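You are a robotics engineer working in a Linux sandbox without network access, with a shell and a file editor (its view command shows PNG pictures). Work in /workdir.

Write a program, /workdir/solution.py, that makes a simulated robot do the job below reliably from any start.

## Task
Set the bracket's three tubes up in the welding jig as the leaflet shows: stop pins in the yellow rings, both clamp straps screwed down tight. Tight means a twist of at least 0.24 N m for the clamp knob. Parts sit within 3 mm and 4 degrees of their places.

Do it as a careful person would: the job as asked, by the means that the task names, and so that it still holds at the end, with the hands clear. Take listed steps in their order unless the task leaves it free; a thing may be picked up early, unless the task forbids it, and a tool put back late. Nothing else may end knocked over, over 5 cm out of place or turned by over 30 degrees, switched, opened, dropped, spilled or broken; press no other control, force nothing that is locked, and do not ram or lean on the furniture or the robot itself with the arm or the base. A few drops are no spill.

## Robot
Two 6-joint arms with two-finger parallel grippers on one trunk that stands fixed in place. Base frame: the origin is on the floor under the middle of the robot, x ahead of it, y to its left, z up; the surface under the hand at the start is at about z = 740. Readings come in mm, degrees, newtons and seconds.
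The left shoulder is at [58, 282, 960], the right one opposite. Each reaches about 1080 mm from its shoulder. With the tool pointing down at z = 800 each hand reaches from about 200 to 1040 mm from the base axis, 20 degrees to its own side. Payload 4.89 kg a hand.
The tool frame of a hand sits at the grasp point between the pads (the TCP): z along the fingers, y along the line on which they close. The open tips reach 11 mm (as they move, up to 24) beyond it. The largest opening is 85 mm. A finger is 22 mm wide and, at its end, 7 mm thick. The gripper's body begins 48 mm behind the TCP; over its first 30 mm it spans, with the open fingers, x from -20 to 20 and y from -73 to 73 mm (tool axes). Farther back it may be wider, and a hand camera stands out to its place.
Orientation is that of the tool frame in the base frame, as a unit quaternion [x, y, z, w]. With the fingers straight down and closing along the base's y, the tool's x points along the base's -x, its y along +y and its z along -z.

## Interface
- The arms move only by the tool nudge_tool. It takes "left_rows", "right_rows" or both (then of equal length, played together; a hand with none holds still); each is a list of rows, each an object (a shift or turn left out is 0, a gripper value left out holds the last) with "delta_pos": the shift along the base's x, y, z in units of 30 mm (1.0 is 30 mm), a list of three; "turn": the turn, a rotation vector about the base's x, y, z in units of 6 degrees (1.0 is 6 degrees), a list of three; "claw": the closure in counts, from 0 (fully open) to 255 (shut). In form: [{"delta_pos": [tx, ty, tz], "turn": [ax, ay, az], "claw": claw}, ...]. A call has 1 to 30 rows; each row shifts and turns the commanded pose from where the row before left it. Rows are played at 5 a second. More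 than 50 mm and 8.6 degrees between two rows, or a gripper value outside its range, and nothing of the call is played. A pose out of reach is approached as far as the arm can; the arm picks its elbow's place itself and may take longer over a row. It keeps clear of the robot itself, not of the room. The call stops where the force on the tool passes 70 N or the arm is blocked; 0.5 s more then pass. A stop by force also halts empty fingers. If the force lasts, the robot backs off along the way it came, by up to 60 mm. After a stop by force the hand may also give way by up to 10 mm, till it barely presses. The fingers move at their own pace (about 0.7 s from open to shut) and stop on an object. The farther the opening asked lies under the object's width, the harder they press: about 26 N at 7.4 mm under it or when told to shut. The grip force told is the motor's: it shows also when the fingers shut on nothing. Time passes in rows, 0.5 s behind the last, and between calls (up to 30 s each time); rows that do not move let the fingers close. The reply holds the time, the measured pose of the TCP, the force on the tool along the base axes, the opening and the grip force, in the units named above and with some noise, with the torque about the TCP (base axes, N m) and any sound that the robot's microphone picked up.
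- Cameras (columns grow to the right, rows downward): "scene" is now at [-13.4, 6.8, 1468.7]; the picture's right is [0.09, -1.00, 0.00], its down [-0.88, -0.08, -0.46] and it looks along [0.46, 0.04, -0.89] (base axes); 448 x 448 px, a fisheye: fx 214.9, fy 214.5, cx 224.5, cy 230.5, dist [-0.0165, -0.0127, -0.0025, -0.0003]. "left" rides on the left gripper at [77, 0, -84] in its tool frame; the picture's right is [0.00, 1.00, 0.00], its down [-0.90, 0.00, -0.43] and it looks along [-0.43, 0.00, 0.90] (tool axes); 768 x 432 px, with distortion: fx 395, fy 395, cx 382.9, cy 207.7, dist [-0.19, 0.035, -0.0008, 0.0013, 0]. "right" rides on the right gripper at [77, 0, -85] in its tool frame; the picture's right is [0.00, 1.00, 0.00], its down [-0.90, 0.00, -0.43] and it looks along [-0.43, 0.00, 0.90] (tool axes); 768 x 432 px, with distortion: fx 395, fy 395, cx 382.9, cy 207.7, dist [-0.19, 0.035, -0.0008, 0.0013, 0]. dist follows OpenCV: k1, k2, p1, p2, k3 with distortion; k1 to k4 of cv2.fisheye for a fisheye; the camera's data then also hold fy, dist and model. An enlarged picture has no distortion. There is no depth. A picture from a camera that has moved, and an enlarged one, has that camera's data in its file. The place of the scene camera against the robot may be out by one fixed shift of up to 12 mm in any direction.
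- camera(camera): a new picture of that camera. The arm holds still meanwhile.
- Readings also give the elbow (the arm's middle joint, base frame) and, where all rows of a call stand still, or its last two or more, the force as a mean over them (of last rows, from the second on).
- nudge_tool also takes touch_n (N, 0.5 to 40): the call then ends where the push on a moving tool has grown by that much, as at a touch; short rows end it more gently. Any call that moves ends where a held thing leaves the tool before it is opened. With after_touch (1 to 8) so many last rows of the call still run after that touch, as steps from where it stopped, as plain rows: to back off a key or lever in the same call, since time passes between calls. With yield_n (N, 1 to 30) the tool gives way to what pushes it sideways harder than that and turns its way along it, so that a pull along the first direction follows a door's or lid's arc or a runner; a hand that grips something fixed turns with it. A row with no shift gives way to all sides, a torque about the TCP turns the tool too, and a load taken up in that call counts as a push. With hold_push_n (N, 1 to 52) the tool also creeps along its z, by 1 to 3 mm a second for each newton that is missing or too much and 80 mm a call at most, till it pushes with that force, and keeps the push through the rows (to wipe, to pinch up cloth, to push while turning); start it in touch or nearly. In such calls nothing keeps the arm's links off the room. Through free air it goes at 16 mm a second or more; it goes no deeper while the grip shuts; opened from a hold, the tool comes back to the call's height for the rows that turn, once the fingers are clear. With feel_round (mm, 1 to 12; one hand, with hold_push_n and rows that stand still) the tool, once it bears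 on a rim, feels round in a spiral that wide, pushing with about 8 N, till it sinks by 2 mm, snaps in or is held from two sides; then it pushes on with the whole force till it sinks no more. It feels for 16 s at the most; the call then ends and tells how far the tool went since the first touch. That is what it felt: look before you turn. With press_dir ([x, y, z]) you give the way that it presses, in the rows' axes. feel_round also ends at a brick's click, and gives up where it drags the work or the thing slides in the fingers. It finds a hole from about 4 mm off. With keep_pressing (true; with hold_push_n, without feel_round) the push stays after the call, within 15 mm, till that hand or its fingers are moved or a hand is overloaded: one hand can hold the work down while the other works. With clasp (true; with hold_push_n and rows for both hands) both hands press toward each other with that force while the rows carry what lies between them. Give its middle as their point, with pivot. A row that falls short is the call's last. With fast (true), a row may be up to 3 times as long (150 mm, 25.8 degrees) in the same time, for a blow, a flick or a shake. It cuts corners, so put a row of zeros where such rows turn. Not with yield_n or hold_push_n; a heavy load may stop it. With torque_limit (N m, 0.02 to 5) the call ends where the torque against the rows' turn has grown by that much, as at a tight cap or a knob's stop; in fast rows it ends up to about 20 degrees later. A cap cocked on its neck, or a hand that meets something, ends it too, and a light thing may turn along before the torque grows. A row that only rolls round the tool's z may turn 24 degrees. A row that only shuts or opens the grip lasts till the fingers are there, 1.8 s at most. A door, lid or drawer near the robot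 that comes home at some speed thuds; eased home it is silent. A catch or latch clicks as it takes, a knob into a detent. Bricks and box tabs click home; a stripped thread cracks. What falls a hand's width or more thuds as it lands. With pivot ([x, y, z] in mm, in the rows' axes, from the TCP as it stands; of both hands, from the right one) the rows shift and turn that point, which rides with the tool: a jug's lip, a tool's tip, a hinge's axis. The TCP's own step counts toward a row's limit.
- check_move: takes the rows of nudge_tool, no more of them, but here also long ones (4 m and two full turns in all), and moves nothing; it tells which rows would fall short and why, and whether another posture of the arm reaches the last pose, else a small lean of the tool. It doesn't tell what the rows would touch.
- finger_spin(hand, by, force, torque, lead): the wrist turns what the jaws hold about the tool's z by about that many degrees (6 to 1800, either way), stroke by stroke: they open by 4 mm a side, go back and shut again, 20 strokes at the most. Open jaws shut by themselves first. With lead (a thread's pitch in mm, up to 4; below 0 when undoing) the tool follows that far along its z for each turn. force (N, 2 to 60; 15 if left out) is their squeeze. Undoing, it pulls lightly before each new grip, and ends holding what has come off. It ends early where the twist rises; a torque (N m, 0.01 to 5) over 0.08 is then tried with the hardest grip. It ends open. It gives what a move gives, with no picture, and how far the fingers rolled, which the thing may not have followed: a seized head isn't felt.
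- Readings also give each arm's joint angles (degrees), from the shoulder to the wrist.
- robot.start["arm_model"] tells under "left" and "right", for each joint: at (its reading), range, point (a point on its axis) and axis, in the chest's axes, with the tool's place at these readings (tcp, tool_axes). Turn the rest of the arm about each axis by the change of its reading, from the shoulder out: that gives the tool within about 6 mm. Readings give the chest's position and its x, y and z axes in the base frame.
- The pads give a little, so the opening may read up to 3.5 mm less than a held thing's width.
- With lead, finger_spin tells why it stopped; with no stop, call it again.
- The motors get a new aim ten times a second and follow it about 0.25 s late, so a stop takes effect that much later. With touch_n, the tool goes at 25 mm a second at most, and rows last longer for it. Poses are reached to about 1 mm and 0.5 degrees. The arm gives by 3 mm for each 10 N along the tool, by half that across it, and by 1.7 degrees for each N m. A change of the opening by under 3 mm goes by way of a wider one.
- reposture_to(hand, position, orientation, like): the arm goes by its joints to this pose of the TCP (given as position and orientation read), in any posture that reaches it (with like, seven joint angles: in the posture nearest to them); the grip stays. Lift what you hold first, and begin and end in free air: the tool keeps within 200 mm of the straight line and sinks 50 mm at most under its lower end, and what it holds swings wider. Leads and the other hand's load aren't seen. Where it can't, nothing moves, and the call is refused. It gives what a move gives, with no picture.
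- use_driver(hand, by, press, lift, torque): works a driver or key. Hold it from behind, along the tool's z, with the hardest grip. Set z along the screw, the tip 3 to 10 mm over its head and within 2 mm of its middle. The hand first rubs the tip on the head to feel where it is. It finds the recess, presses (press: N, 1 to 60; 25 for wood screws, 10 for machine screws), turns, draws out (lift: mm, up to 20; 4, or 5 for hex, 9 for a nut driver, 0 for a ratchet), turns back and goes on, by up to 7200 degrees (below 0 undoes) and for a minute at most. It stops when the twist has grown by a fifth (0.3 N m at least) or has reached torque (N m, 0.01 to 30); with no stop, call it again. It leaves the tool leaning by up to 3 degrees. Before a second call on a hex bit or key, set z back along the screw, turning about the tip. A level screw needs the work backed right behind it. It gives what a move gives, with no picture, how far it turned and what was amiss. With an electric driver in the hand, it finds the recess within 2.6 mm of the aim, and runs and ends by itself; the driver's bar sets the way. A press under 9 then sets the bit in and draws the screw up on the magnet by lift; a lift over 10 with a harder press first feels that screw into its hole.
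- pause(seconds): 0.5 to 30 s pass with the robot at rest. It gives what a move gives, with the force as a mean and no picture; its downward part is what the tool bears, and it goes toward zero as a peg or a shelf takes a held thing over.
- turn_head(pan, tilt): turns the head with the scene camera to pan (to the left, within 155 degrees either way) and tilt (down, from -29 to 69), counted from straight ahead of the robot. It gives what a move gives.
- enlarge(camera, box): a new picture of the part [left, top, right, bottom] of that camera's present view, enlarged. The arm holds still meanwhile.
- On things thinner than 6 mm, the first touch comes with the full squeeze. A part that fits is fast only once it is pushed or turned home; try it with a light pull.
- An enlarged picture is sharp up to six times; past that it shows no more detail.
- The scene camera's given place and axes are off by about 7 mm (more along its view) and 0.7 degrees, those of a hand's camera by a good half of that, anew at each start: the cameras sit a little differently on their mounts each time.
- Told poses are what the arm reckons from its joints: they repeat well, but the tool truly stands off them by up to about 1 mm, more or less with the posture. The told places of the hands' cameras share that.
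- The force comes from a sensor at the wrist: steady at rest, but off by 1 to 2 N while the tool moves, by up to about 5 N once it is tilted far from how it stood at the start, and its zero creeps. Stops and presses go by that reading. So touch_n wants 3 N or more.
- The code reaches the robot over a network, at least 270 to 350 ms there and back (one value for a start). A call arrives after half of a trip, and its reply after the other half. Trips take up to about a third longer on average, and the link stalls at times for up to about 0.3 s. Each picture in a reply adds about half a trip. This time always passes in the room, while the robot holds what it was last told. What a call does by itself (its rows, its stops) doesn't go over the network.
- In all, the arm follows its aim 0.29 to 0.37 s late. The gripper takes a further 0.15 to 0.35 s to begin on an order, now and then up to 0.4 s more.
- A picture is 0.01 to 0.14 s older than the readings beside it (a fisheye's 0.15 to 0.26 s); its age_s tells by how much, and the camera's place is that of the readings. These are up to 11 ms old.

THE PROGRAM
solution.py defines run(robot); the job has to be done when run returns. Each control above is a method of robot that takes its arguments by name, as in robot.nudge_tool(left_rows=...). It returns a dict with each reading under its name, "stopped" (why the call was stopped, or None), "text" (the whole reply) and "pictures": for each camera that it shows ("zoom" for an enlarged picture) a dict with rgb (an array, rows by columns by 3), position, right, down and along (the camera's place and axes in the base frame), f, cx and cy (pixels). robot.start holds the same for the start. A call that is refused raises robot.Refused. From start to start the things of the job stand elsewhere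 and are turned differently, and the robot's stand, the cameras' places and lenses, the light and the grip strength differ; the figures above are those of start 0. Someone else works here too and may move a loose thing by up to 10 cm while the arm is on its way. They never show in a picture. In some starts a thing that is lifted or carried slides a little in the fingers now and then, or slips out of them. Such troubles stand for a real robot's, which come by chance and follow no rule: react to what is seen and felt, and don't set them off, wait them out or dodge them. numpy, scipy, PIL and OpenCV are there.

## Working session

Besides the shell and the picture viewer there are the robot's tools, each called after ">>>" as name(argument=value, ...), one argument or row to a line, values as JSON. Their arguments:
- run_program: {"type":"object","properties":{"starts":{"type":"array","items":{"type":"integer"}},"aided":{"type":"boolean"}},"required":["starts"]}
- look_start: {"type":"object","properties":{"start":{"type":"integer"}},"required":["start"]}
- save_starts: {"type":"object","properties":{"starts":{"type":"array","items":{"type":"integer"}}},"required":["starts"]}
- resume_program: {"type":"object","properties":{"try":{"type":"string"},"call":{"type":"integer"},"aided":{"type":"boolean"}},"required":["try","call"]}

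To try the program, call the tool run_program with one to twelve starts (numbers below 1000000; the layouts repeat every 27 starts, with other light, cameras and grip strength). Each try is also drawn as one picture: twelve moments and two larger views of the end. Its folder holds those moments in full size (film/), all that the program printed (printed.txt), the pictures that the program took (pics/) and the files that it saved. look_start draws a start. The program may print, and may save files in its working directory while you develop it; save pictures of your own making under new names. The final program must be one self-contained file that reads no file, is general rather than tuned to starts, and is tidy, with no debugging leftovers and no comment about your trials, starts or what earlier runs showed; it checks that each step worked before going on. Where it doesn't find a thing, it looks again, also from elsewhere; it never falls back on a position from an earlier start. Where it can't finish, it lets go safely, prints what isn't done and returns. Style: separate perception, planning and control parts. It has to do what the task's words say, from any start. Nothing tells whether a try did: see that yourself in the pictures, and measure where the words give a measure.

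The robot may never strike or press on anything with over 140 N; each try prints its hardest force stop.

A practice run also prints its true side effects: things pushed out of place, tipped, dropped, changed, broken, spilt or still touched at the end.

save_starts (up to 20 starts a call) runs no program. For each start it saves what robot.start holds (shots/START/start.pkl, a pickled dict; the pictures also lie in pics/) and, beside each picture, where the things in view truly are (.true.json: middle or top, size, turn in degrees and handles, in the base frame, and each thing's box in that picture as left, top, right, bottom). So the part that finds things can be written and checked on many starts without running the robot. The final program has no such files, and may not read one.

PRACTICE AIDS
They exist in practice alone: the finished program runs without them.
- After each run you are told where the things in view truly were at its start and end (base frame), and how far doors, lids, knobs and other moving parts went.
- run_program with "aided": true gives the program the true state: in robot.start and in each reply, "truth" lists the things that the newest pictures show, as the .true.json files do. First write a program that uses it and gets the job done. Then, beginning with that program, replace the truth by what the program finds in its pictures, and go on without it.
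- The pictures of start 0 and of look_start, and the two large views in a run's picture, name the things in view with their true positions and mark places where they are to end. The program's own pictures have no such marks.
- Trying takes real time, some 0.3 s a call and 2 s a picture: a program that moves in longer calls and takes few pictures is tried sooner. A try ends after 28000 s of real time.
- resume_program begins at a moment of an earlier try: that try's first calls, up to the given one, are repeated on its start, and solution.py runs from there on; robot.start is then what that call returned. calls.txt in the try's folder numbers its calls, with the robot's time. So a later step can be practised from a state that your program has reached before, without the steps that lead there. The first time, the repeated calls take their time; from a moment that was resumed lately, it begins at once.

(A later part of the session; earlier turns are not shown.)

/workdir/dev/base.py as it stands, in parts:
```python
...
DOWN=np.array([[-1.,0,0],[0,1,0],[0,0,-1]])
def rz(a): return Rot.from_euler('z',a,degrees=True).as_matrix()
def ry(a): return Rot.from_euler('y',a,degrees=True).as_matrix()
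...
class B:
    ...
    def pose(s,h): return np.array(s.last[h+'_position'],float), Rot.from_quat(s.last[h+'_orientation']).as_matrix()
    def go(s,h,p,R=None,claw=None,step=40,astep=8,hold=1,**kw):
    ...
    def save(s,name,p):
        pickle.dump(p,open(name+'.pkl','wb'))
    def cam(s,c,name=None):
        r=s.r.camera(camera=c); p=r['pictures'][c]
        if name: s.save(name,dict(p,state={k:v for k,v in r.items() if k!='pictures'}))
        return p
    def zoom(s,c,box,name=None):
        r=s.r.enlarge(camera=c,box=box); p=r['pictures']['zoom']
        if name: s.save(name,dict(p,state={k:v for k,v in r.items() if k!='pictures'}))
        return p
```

```bash
cd /workdir; python -c "
import pickle
p=pickle.load(open('runs/004_start0/b1.pkl','rb')); print(p['state'].keys()); print({k:v for k,v in p['state'].items() if k!='truth'}); print(p['state'].get('truth'))"; cat runs/004_start0/pics/007_right.json
```

```text
dict_keys(['stopped', 'text', 'taken', 'truth'])
{'stopped': None, 'text': 'taken', 'taken': ''}
[{'name': 'long leg tube', 'centre': [818.0, 164.0, 752.0], 'size': [250.0, 25.0, 25.0], 'yaw': 160.0, 'tilt': 0, 'foot_top_z': [740.0, 765.0]}, {'name': 'short leg tube', 'centre': [1004.0, 315.0, 752.0], 'size': [175.0, 25.0, 25.0], 'yaw': 9.0, 'tilt': 0, 'foot_top_z': [740.0, 765.0]}, {'name': 'mitred brace', 'centre': [885.0, 388.0, 752.0], 'size': [149.0, 25.0, 25.0], 'yaw': 172.0, 'tilt': 0, 'foot_top_z': [740.0, 765.0]}, {'name': 'stop pin', 'centre': [1026.0, -366.0, 764.0], 'size': [25.0, 25.0, 49.0], 'yaw': 26.0, 'tilt': 0, 'foot_top_z': [740.0, 789.0]}, {'name': 'stop pin', 'centre': [825.0, -236.0, 752.0], 'size': [25.0, 25.0, 49.0], 'yaw': 20.0, 'tilt': 90, 'foot_top_z': [737.0, 768.0]}, {'name': 'stop pin', 'centre': [764.0, -228.0, 764.0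], 'size': [25.0, 25.0, 49.0], 'yaw': -41.0, 'tilt': 0, 'foot_top_z': [740.0, 789.0]}, {'name': 'clamp strap', 'centre': [808.0, -284.0, 758.0], 'size': [100.0, 25.0, 8.0], 'yaw': -3.0, 'tilt': 0, 'foot_top_z': [754.0, 762.0]}, {'name': 'clamp strap', 'centre': [768.0, -383.0, 744.0], 'size': [100.0, 25.0, 8.0], 'yaw': -20.0, 'tilt': 0, 'foot_top_z': [740.0, 748.0]}, {'name': 'clamp knob', 'centre': [692.0, -284.0, 752.0], 'size': [36.0, 34.0, 24.0], 'yaw': 17.0, 'tilt': 0, 'foot_top_z': [740.0, 764.0]}, {'name': 'clamp knob', 'centre': [688.0, -113.0, 752.0], 'size': [36.0, 34.0, 24.0], 'yaw': -60.0, 'tilt': 0, 'foot_top_z': [740.0, 764.0]}, {'name': 'jig leaflet', 'centre': [1130.0, -42.0, 873.0], 'size': [420.0, 193.0, 265.0], 'yaw': -95.0, 'tilt': 0, 'foot_top_z': [740.0, 1005.0]}]
{"position": [766.7, -60.4, 1121.4], "right": [0.0001, 1.0, 0.0004], "down": [0.9028, -0.0002, 0.4301], "along": [0.4302, 0.0003, -0.9028], "f": 395.0, "cx": 382.9, "cy": 207.7, "fy": 395.0, "dist": [-0.19, 0.035, -0.0008, 0.0013, 0], "model": "radial", "age_s": 0.027}
```

View /workdir/runs/004_start0/pics/003_zoom.png

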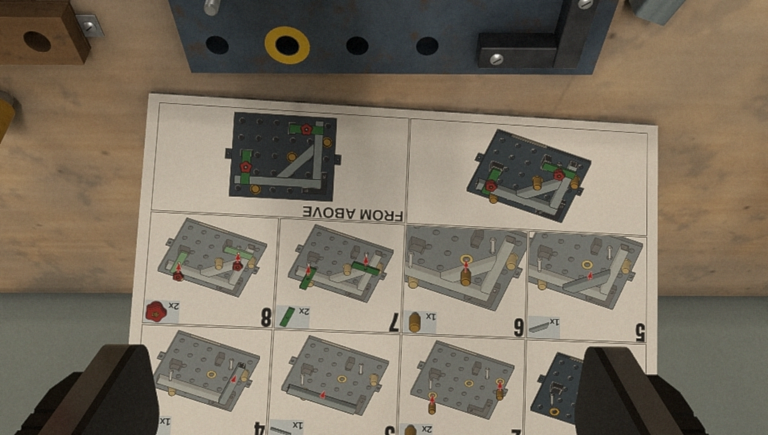

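View /workdir/runs/004_start0/film.png

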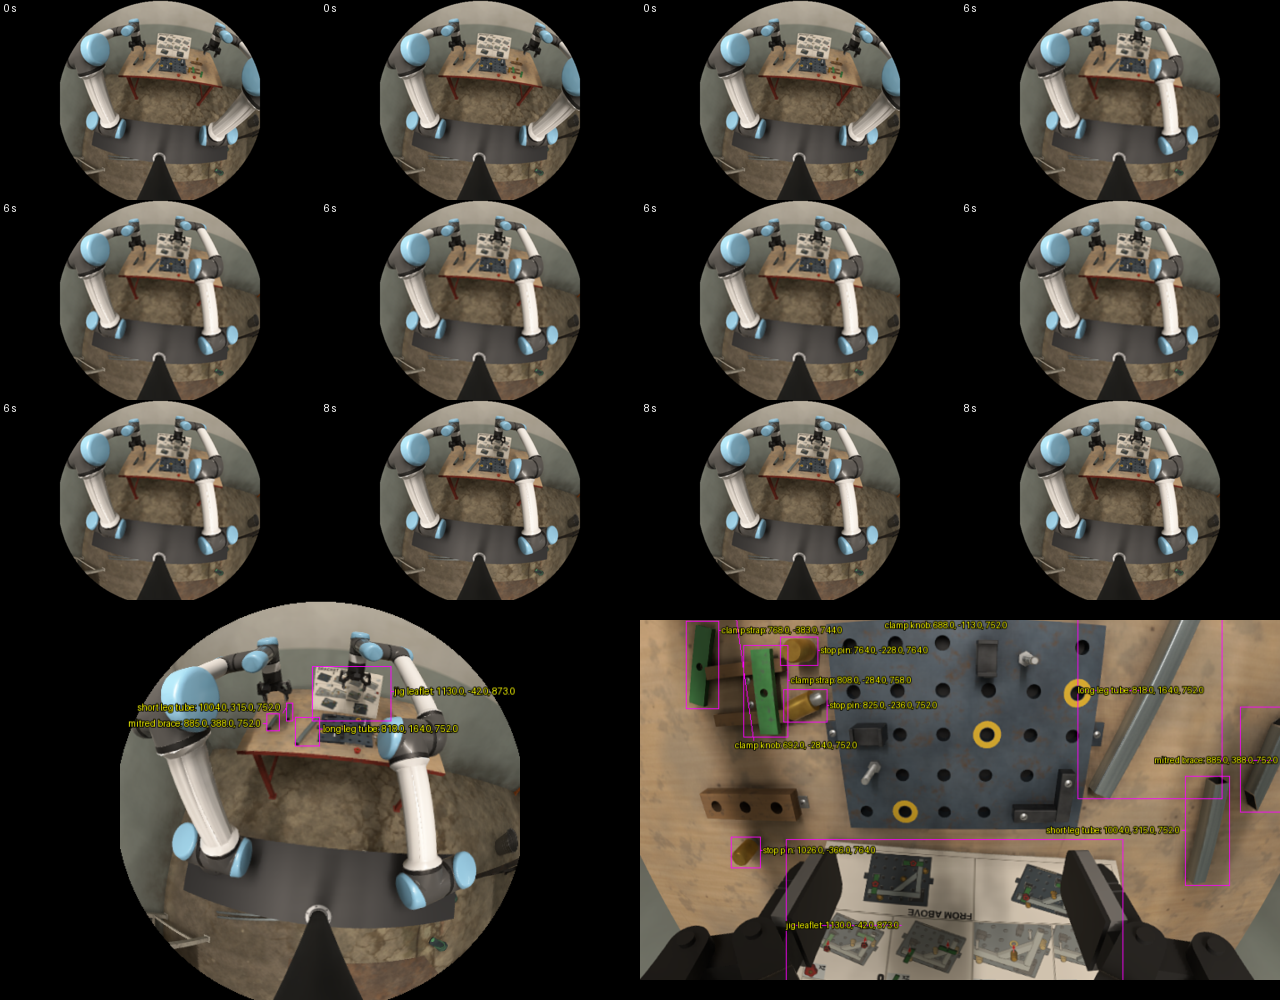

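```bash
cd /workdir; python -c "
import pickle
for s in range(27):
    d=pickle.load(open(f'shots/{s}/start.pkl','rb')); print(s,d['chest position'],d['left_position'],d['right_position'],d['head pan, tilt'],d['pictures']['right']['f'],d['pictures']['right']['cx'],d['pictures']['right']['dist'][:2],d['pictures']['scene']['position'], d['arm_model']['right']['point'][0])
"
cat dev/base.py > solution.py; cat >> solution.py <<'E'
def proj(p,X):
    d=np.array(X,float)-p['position']; x=d@p['right']/(d@p['along']); y=d@p['down']/(d@p['along'])
    k1,k2,p1,p2,k3=p['dist']; r2=x*x+y*y; g=1+k1*r2+k2*r2*r2
    return np.array([p['f']*x*g+p['cx'],p['f']*y*g+p['cy']])
def run(robot):
    b=B(robot)
    r=b.go('right',[880,-42,1040],ry(-25)@DOWN)
    print(r['text'])
    p=b.cam('right','a1')
    c=np.array([1130,-42,873.]); u=rz(-5)@np.array([0,1,0.]); v=rz(-5)@np.array([0.48,0,0.877])
    for j,vv in enumerate([85,0,-95]):
        for i,uu in enumerate([150,50,-50,-150] if j<2 else [100,-100]):
            q=proj(p,c+u*uu+v*vv); print(q)
            w=85; h=60
            q=np.clip(q,[w,h],[768-w,432-h])
            b.zoom('right',[int(q[0]-w),int(q[1]-h),int(q[0]+w),int(q[1]+h)],f'z{j}{i}')
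E
```

```text
0 [-0.0, -0.0, 960.0] [701.8, 276.2, 1033.1] [639.0, -314.6, 1101.9] [5.4, 62.6] 395.0 382.9 [-0.19   0.035] [ -13.4    6.8 1468.7] [60.0, -420.0, 0.0]
1 [0.0, 0.1, 960.1] [648.1, 206.6, 1082.9] [611.0, -292.9, 1099.5] [-22.6, 57.0] 395.0 382.9 [-0.19   0.035] [ -11.3  -31.1 1476.2] [60.0, -420.0, 0.0]
2 [0.1, -0.0, 960.0] [503.2, 247.9, 1106.9] [674.2, -374.6, 1005.0] [22.7, 37.2] 395.0 382.9 [-0.19   0.035] [   8.9   39.7 1508.2] [60.0, -420.0, 0.0]
3 [0.1, 0.0, 959.9] [532.9, 175.2, 1078.2] [571.9, -236.1, 1027.1] [-0.3, 42.0] 395.0 382.9 [-0.19   0.035] [ 1.2600e+01 -4.0000e-01  1.4999e+03] [60.0, -420.0, 0.0]
4 [-0.3, -0.0, 960.0] [604.5, 185.3, 1105.2] [578.7, -295.4, 1098.5] [-2.2, 43.7] 395.0 382.9 [-0.19   0.035] [  10.8   -3.7 1497. ] [60.0, -420.0, 0.0]
5 [-0.0, -0.1, 959.9] [629.1, 281.6, 1018.5] [661.1, -289.7, 1037.1] [8.4, 55.3] 395.0 382.9 [-0.19   0.035] [  -3.6   12.2 1478.7] [60.0, -420.0, 0.0]
6 [0.2, 0.1, 959.9] [558.4, 263.0, 1020.5] [678.6, -226.7, 1012.8] [18.5, 22.2] 395.0 382.9 [-0.19   0.035] [  19.7   35.3 1536.5] [60.0, -420.0, 0.0]
7 [-0.0, -0.2, 960.1] [646.9, 167.8, 1057.7] [553.8, -277.5, 1025.8] [-8.9, 43.4] 395.0 382.9 [-0.19   0.035] [  10.1  -15.  1497.6] [60.0, -420.0, 0.0]
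8 [-0.0, -0.1, 959.9] [681.4, 369.1, 1060.3] [535.4, -167.7, 1052.4] [22.9, 22.7] 395.0 382.9 [-0.19   0.035] [  16.6   43.3 1535.6] [60.0, -420.0, 0.0]
9 [-0.0, 0.1, 960.1] [586.1, 286.0, 1016.6] [577.9, -289.7, 1101.0] [-4.2, 41.7] 395.0 382.9 [-0.19   0.035] [  12.6   -7.3 1500.3] [60.0, -420.0, 0.0]
10 [-0.0, 0.2, 959.9] [540.5, 148.1, 1074.3] [491.4, -269.5, 1069.8] [-3.0, 41.8] 395.0 382.9 [-0.19   0.035] [  12.7   -5.2 1500.3] [60.0, -420.0, 0.0]
11 [-0.0, 0.0, 960.2] [598.1, 314.9, 1017.5] [605.9, -153.0, 1097.8] [4.3, 40.7] 395.0 382.9 [-0.19   0.035] [  13.5    7.4 1502. ] [60.0, -420.0, 0.0]
12 [0.0, 0.0, 959.9] [542.7, 302.4, 1106.6] [541.6, -145.9, 1020.2] [10.7, 45.6] 395.0 382.9 [-0.19   0.035] [   7.3   17.7 1493.9] [60.0, -420.0, 0.0]
13 [0.2, 0.1, 960.1] [590.2, 271.8, 1011.7] [606.7, -254.7, 1107.3] [-11.4, 54.5] 395.0 382.9 [-0.19   0.035] [  -3.4  -16.7 1479.7] [60.0, -420.0, 0.0]
14 [-0.1, 0.0, 960.2] [572.0, 171.5, 1101.4] [566.3, -289.6, 1088.3] [0.2, 44.1] 395.0 382.9 [-0.19   0.035] [1.0500e+01 4.0000e-01 1.4963e+03] [60.0, -420.0, 0.0]
15 [-0.1, -0.2, 960.2] [533.6, 171.7, 1112.3] [683.9, -261.9, 1009.1] [5.5, 42.1] 395.0 382.9 [-0.19   0.035] [  12.     9.4 1499.8] [60.0, -420.0, 0.0]
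16 [0.1, 0.1, 959.9] [582.0, 312.1, 1044.7] [539.5, -151.2, 1067.0] [5.4, 45.1] 395.0 382.9 [-0.19   0.035] [   9.     9.  1494.6] [60.0, -420.0, 0.0]
17 [0.1, 0.0, 959.9] [595.5, 237.4, 1048.3] [548.5, -273.1, 1105.5] [-7.9, 47.4] 395.0 382.9 [-0.19   0.035] [   6.1  -12.7 1490.9] [60.0, -420.0, 0.0]
18 [0.1, -0.1, 960.0] [633.4, 174.0, 1052.4] [637.3, -416.1, 1005.3] [-8.0, 54.1] 395.0 382.9 [-0.19   0.035] [  -2.   -11.8 1480.4] [60.0, -420.0, 0.0]
19 [-0.1, 0.0, 960.1] [587.4, 216.5, 1034.0] [526.3, -192.4, 1100.6] [1.0, 56.9] 395.0 382.9 [-0.19   0.035] [-4.9000e+00  1.4000e+00  1.4764e+03] [60.0, -420.0, 0.0]
20 [0.0, 0.0, 960.0] [670.5, 252.4, 1017.6] [677.9, -272.1, 1008.9] [3.4, 22.7] 395.0 382.9 [-0.19   0.035] [  25.1    6.6 1535.6] [60.0, -420.0, 0.0]
21 [-0.2, 0.1, 960.1] [709.7, 309.1, 1005.2] [611.2, -339.6, 1101.2] [4.9, 54.9] 395.0 382.9 [-0.19   0.035] [  -2.5    7.2 1479.3] [60.0, -420.0, 0.0]
22 [-0.2, -0.1, 960.0] [567.2, 298.2, 1008.1] [516.3, -218.0, 1097.0] [13.5, 57.1] 395.0 382.9 [-0.19   0.035] [  -7.4   18.9 1476.1] [60.0, -420.0, 0.0]
23 [0.0, 0.1, 960.0] [549.8, 109.9, 1101.8] [537.1, -336.4, 1081.9] [0.6, 51.3] 395.0 382.9 [-0.19   0.035] [2.3000e+00 1.0000e+00 1.4846e+03] [60.0, -420.0, 0.0]
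24 [-0.0, 0.0, 960.1] [607.5, 165.8, 1015.5] [651.5, -336.5, 1087.2] [-9.3, 21.0] 395.0 382.9 [-0.19   0.035] [  24.3  -18.1 1538.9] [60.0, -420.0, 0.0]
25 [0.0, -0.0, 960.0] [637.6, 153.6, 1069.0] [692.3, -288.4, 1025.0] [-11.1, 42.8] 395.0 382.9 [-0.19   0.035] [   9.9  -18.8 1498.5] [60.0, -420.0, 0.0]
26 [-0.1, 0.1, 960.0] [534.2, 170.2, 1111.8] [556.6, -237.1, 1105.9] [4.4, 44.5] 395.0 382.9 [-0.19   0.035] [   9.7    7.4 1495.5] [60.0, -420.0, 0.0]
```

>>> run_program(
  starts=[0],
  aided=true,
)

```text
start 0: the program ran to its end; ended at 9 s after 12 calls; force stops 0; side effects: none; picture: runs/005_start0/film.png
truly, at the start (base frame, mm): long leg tube middle [818.0, 164.0, 752.0], turned 160.0 degrees; short leg tube middle [1004.0, 315.0, 752.0], turned 9.0 degrees; mitred brace middle [885.0, 388.0, 752.0], turned 172.0 degrees; stop pin middle [1026.0, -366.0, 764.0], turned 26.0 degrees; stop pin middle [825.0, -236.0, 752.0], turned 20.0 degrees; stop pin middle [764.0, -228.0, 764.0], turned -41.0 degrees; clamp strap middle [808.0, -284.0, 758.0], turned -3.0 degrees; clamp strap middle [768.0, -383.0, 744.0], turned -20.0 degrees; clamp knob middle [692.0, -284.0, 752.0], turned 17.0 degrees; clamp knob middle [688.0, -113.0, 752.0], turned -60.0 degrees
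truly, at the end (base frame, mm): long leg tube middle [818.0, 164.0, 752.0], turned 160.0 degrees; short leg tube middle [1004.0, 315.0, 752.0], turned 9.0 degrees; mitred brace middle [885.0, 388.0, 752.0], turned 172.0 degrees; stop pin middle [1026.0, -366.0, 764.0], turned 26.0 degrees; stop pin middle [825.0, -236.0, 752.0], turned 20.0 degrees; stop pin middle [764.0, -228.0, 764.0], turned -41.0 degrees; clamp strap middle [808.0, -284.0, 758.0], turned -3.0 degrees; clamp knob middle [692.0, -284.0, 752.0], turned 17.0 degrees; clamp knob middle [688.0, -113.0, 752.0], turned -60.0 degrees; jig leaflet middle [1130.0, -42.0, 873.0], turned -95.0 degrees
clock: 3.0
left_position: [701.7, 276.5, 1033.1]
left_orientation: [0.0, 1.0, 0.0, 0.0]
left_wrist_force: [0.1, 0.2, 0.1]
left_torque: [-0.02, 0.02, 0.0]
left_gripper_width: 85.3
left_finger_force: 0.0
left_joint angles: [0.9, 22.1, 0.0, 79.5, 101.7, 90.0, 0.9]
left_elbow: [220.0, 410.9, 1353.9]
right_position: [879.3, -41.4, 1039.8]
right_orientation: [0.001, 0.976, 0.0, 0.217]
right_wrist_force: [-0.3, 0.6, -0.3]
right_torque: [-0.1, -0.08, -0.06]
right_gripper_width: 85.3
right_finger_force: 0.1
right_joint angles: [18.3, 48.2, 0.0, 45.4, 117.6, 97.7, 16.8]
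right_elbow: [359.1, -314.0, 1242.9]
right joints allow a turn about the tool's z of: [150.0, -190.0]
chest position: [-0.0, -0.0, 960.0]
chest axes: [[1.0, 0.0001, 0.0], [-0.0001, 1.0, 0.0], [0.0, 0.0, 1.0]]
head pan, tilt: [5.4, 62.6]
[518.48924835 350.46021631]
[427.56556733 350.98656378]
[330.34603337 348.21168626]
[233.42851561 341.99515521]
[519.41257381 271.83131827]
[430.01948361 269.22463266]
[334.56800669 265.11573139]
[239.18824935 259.64079465]
[475.84574243 184.46009586]
[293.65028526 173.78906066]
```

```bash
cd /workdir; cat > dev/tile.py <<'E'
import sys,pickle,cv2,numpy as np
# tile.py out ncols [-r] [-s scale] files...
a=sys.argv[1:]; out=a.pop(0); nc=int(a.pop(0)); rot=False; sc=1; g=1
while a[0].startswith('-'):
    o=a.pop(0)
    if o=='-r': rot=True
    if o=='-s': sc=float(a.pop(0))
    if o=='-g': g=float(a.pop(0))
ims=[]
for f in a:
    im=pickle.load(open(f,'rb'))['rgb'][:,:,::-1] if f.endswith('pkl') else cv2.imread(f)
    if rot: im=im[::-1,::-1]
    im=np.ascontiguousarray(im)
    if g!=1: im=(255*(im/255.)**g).astype(np.uint8)
    if sc!=1: im=cv2.resize(im,None,fx=sc,fy=sc,interpolation=cv2.INTER_AREA if sc<1 else cv2.INTER_CUBIC)
    cv2.putText(im,f.split('/')[-1][:-4],(5,15),0,0.5,(0,255,255),1)
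    ims.append(im)
H=max(i.shape[0] for i in ims); W=max(i.shape[1] for i in ims)
nr=-(-len(ims)//nc); T=np.zeros((H*nr,W*nc,3),np.uint8)
for k,i in enumerate(ims): T[k//nc*H:k//nc*H+i.shape[0],k%nc*W:k%nc*W+i.shape[1]]=i
cv2.imwrite(out,T)
E
cd runs/005_start0; python ../../dev/tile.py ../../dev/t1.png 2 -r -g 0.8 z00.pkl z01.pkl z02.pkl z03.pkl;  python ../../dev/tile.py ../../dev/t2.png 2 -r -g 0.8 z10.pkl z11.pkl z12.pkl z13.pkl z20.pkl z21.pkl
```

```text
(no output)
```

View /workdir/dev/t1.png

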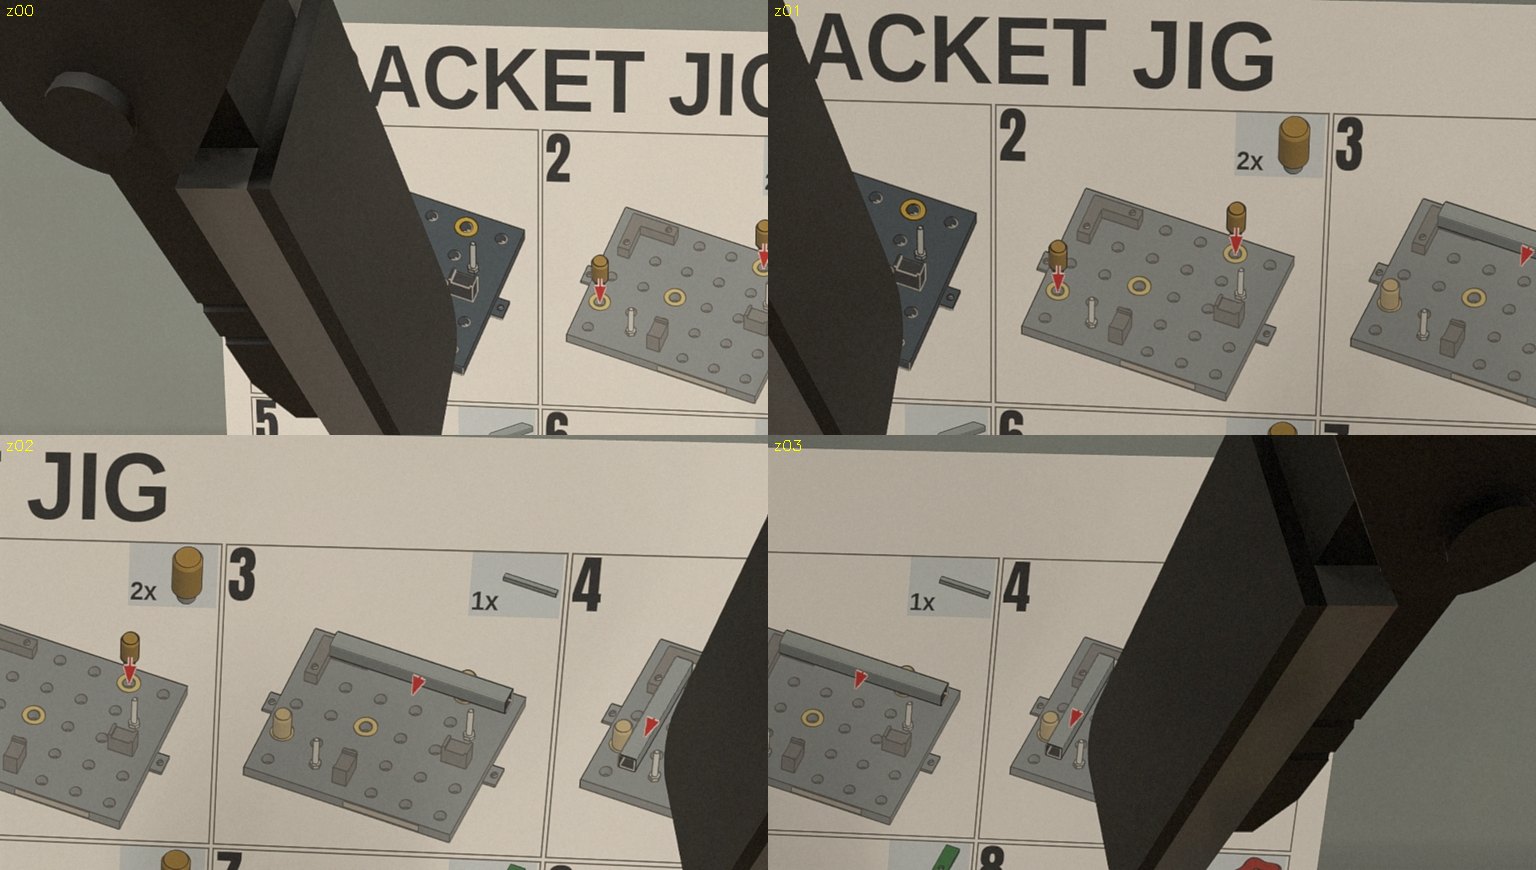

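View /workdir/dev/t2.png

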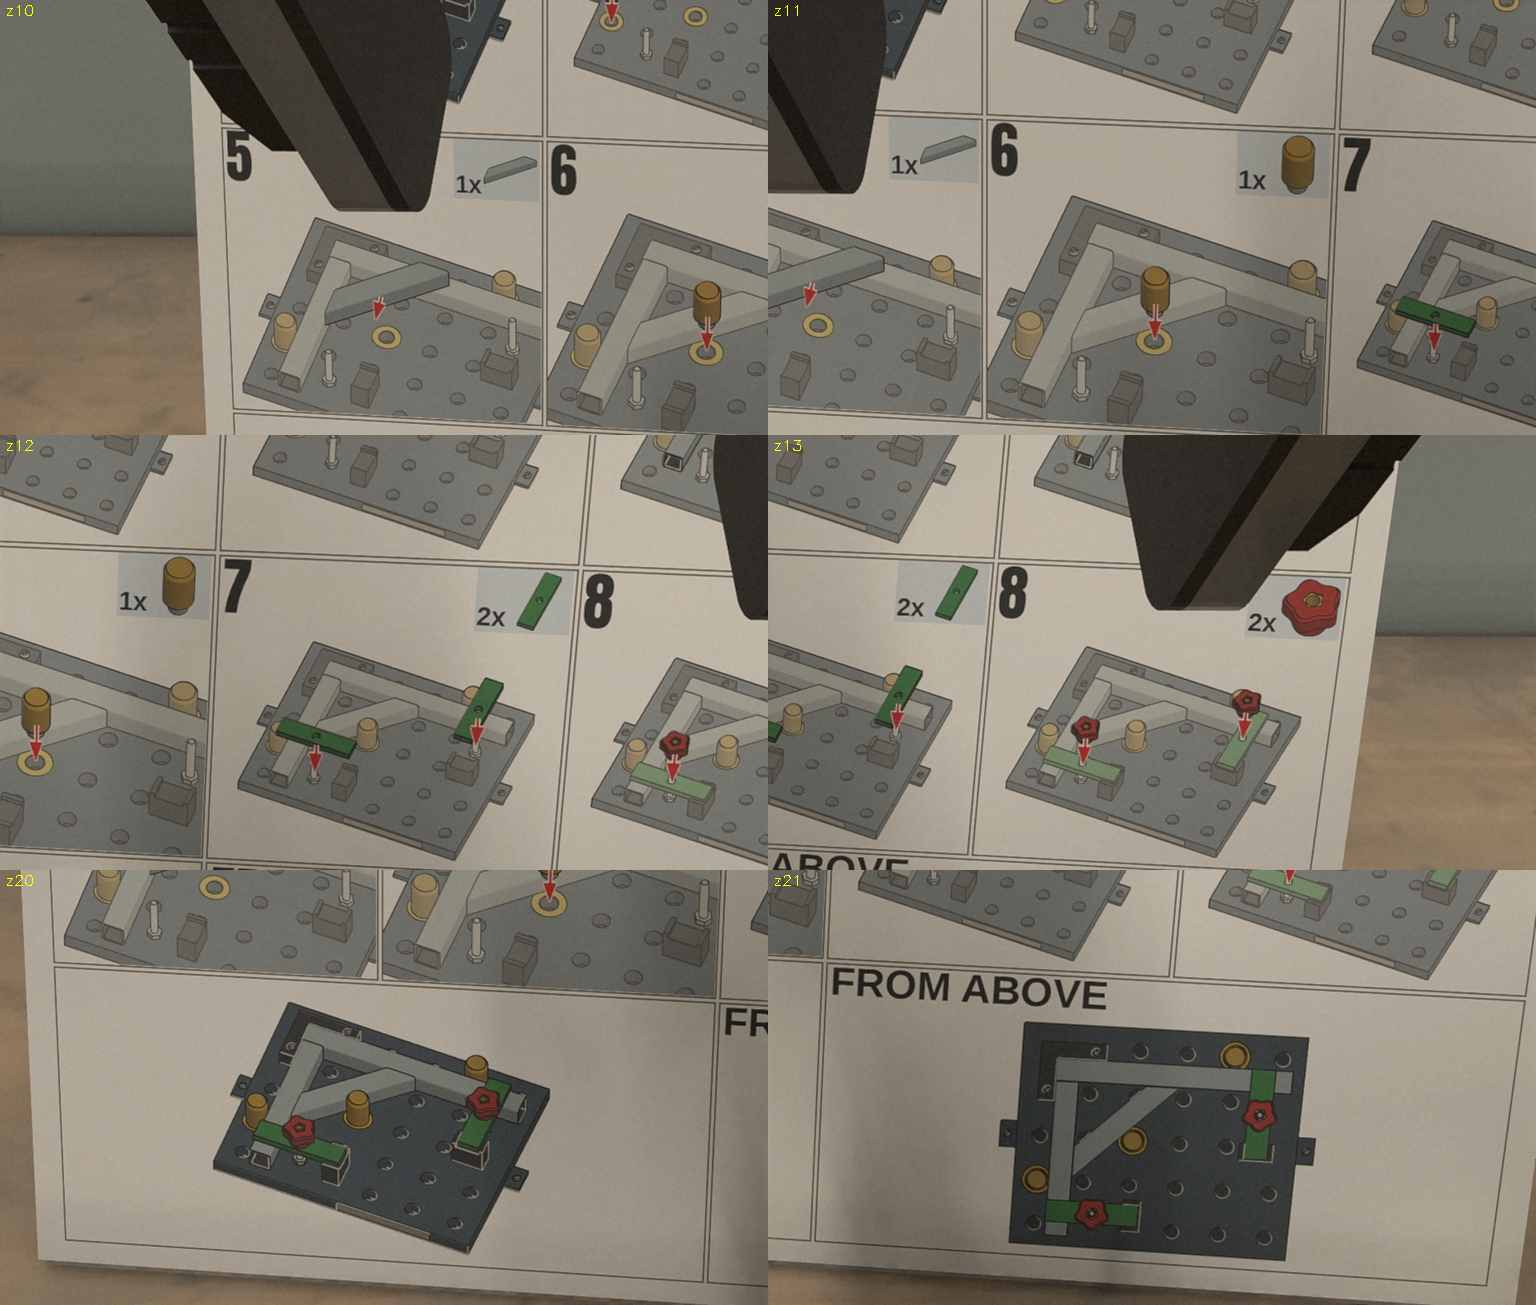

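```bash
cd /workdir; cat >> dev/base.py <<'E'
def proj(p,X):
    d=np.array(X,float)-p['position']; x=d@p['right']/(d@p['along']); y=d@p['down']/(d@p['along'])
    k1,k2,p1,p2,k3=p.get('dist',[0]*5); r2=x*x+y*y; g=1+k1*r2+k2*r2*r2
    return np.array([p['f']*x*g+p['cx'],p['f']*y*g+p['cy']])
def look(b,h,X,R,dist,name,zooms=(),off=0):
    al=R@np.array([-0.43,0,0.9]); al/=np.linalg.norm(al)
    al=al-off*(R@np.array([-0.9,0,-0.43])); al/=np.linalg.norm(al)
    c=np.array(X)-al*dist
    r=b.go(h,c-R@np.array([77,0,-85.]),R)
    print(name,r[h+'_position'],np.round(c-R@np.array([77,0,-85.])),r[h+'_joint angles'])
    p=b.cam(h,name); p['tool']=b.pose(h); b.save(name,p)
    for k,(Y,w) in enumerate(zooms):
        q=proj(p,Y); hh=w*435/768
        q=np.clip(q,[w,hh],[768-w,432-hh])
        z=b.zoom(h,[int(q[0]-w),int(q[1]-hh),int(q[0]+w),int(q[1]+hh)]); z['tool']=b.pose(h); b.save(f'{name}_z{k}',z)
E
cat dev/base.py > solution.py; cat >> solution.py <<'E'
def run(robot):
    b=B(robot)
    b.go('left',[600,400,1050])
    J=[860,-55,755]
    look(b,'right',[1085,-140,785],ry(-25)@DOWN,330,'leaf',[([1085,-145,785],85)])
    look(b,'right',J,DOWN,330,'j0',[(J,230)])
    look(b,'right',[850,-55,755],rz(60)@DOWN,330,'j1',[(J,230)])
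    look(b,'right',[850,-55,755],rz(-60)@DOWN,330,'j2',[(J,230)])
    look(b,'right',[850,-55,755],ry(-30)@DOWN,330,'j3',[(J,230),([780,-10,780],70),([900,-160,780],70),([950,50,765],70)])
    look(b,'right',[850,-55,755],rz(90)@ry(-20)@DOWN,330,'j4',[(J,230),([780,-10,780],70),([900,-160,780],70),([950,50,765],70)])
    look(b,'right',[800,-260,755],ry(-25)@DOWN,250,'p0',[([764,-228,764],64),([825,-236,752],64),([692,-284,752],64),([808,-284,755],100),([790,-330,750],140),([940,-345,755],100)])
    look(b,'right',[800,-260,755],ry(15)@DOWN,250,'p1',[([764,-228,764],64),([825,-236,752],64),([692,-284,752],64),([808,-284,755],100),([790,-330,750],140),([940,-345,755],100)])
    b.go('right',[600,-400,1050],DOWN)
    look(b,'left',[885,388,752],ry(15)@DOWN,250,'t0',[([885,388,752],200)])
    look(b,'left',[885,388,752],rz(-80)@ry(-10)@DOWN,250,'t1',[([885,388,752],200)])
E
```

```text
(no output)
```

>>> run_program(
  starts=[0],
  aided=true,
)

```text
start 0: the program ran to its end; ended at 55 s after 48 calls; force stops 0; side effects: none; picture: runs/006_start0/film.png
truly, at the start (base frame, mm): long leg tube middle [818.0, 164.0, 752.0], turned 160.0 degrees; short leg tube middle [1004.0, 315.0, 752.0], turned 9.0 degrees; mitred brace middle [885.0, 388.0, 752.0], turned 172.0 degrees; stop pin middle [1026.0, -366.0, 764.0], turned 26.0 degrees; stop pin middle [825.0, -236.0, 752.0], turned 20.0 degrees; stop pin middle [764.0, -228.0, 764.0], turned -41.0 degrees; clamp strap middle [808.0, -284.0, 758.0], turned -3.0 degrees; clamp strap middle [768.0, -383.0, 744.0], turned -20.0 degrees; clamp knob middle [692.0, -284.0, 752.0], turned 17.0 degrees; clamp knob middle [688.0, -113.0, 752.0], turned -60.0 degrees
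truly, at the end (base frame, mm): long leg tube middle [818.0, 164.0, 752.0], turned 160.0 degrees; short leg tube middle [1004.0, 315.0, 752.0], turned 9.0 degrees; mitred brace middle [885.0, 388.0, 752.0], turned 172.0 degrees; stop pin middle [1026.0, -366.0, 764.0], turned 26.0 degrees; stop pin middle [825.0, -236.0, 752.0], turned 20.0 degrees; stop pin middle [764.0, -228.0, 764.0], turned -41.0 degrees; clamp strap middle [808.0, -284.0, 758.0], turned -3.0 degrees; clamp strap middle [768.0, -383.0, 744.0], turned -20.0 degrees; clamp knob middle [692.0, -284.0, 752.0], turned 17.0 degrees; clamp knob middle [688.0, -113.0, 752.0], turned -60.0 degrees
leaf [935.3, -140.0, 949.5] [ 936. -140.  950.] [10.5, 52.8, 0.0, 50.4, 127.8, 94.3, 9.4]
j0 [795.4, -55.5, 968.0] [795. -55. 968.] [17.1, 48.7, 0.0, 45.7, 94.3, 90.3, 16.8]
j1 [816.7, -111.3, 968.5] [ 817. -112.  968.] [12.7, 48.0, 0.0, 46.9, 94.9, 89.9, -47.2]
j2 [817.0, 2.4, 968.3] [817.   2. 968.] [20.3, 59.5, 0.0, 25.3, 84.8, 90.1, 80.4]
j3 [686.9, -55.4, 906.5] [687. -55. 907.] [23.3, 31.4, 0.0, 99.0, 158.4, 101.1, 20.5]
j4 [850.7, -188.5, 932.7] [ 850. -189.  933.] [1.1, 47.0, 0.0, 56.3, 104.0, 70.0, -88.5]
p0 [712.6, -261.0, 869.2] [ 713. -260.  869.] [2.6, 28.2, 0.0, 109.2, 162.3, 91.1, 2.3]
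p1 [807.0, -259.3, 898.6] [ 807. -260.  899.] [1.9, 51.2, 0.0, 48.8, 85.1, 89.5, 1.7]
t0 [890.9, 387.6, 896.3] [892. 388. 896.] [-6.5, 70.1, 0.0, 12.4, 67.4, 91.7, -6.3]
t1 [875.7, 441.4, 885.2] [875. 442. 885.] [-14.0, 49.6, 0.0, 56.8, 105.6, 80.0, -94.1]
```

```bash
cd /workdir/runs/006_start0; python ../../dev/tile.py ../../dev/t1.png 2 -g 0.7 leaf_z0.pkl j0_z0.pkl j3_z1.pkl j3_z2.pkl j4_z1.pkl j4_z2.pkl j3_z3.pkl j4_z3.pkl;  python ../../dev/tile.py ../../dev/t2.png 2 -g 0.8 p0_z0.pkl p0_z1.pkl p0_z2.pkl p1_z2.pkl p0_z4.pkl p1_z4.pkl t0_z0.pkl t1_z0.pkl
```

```text
(no output)
```

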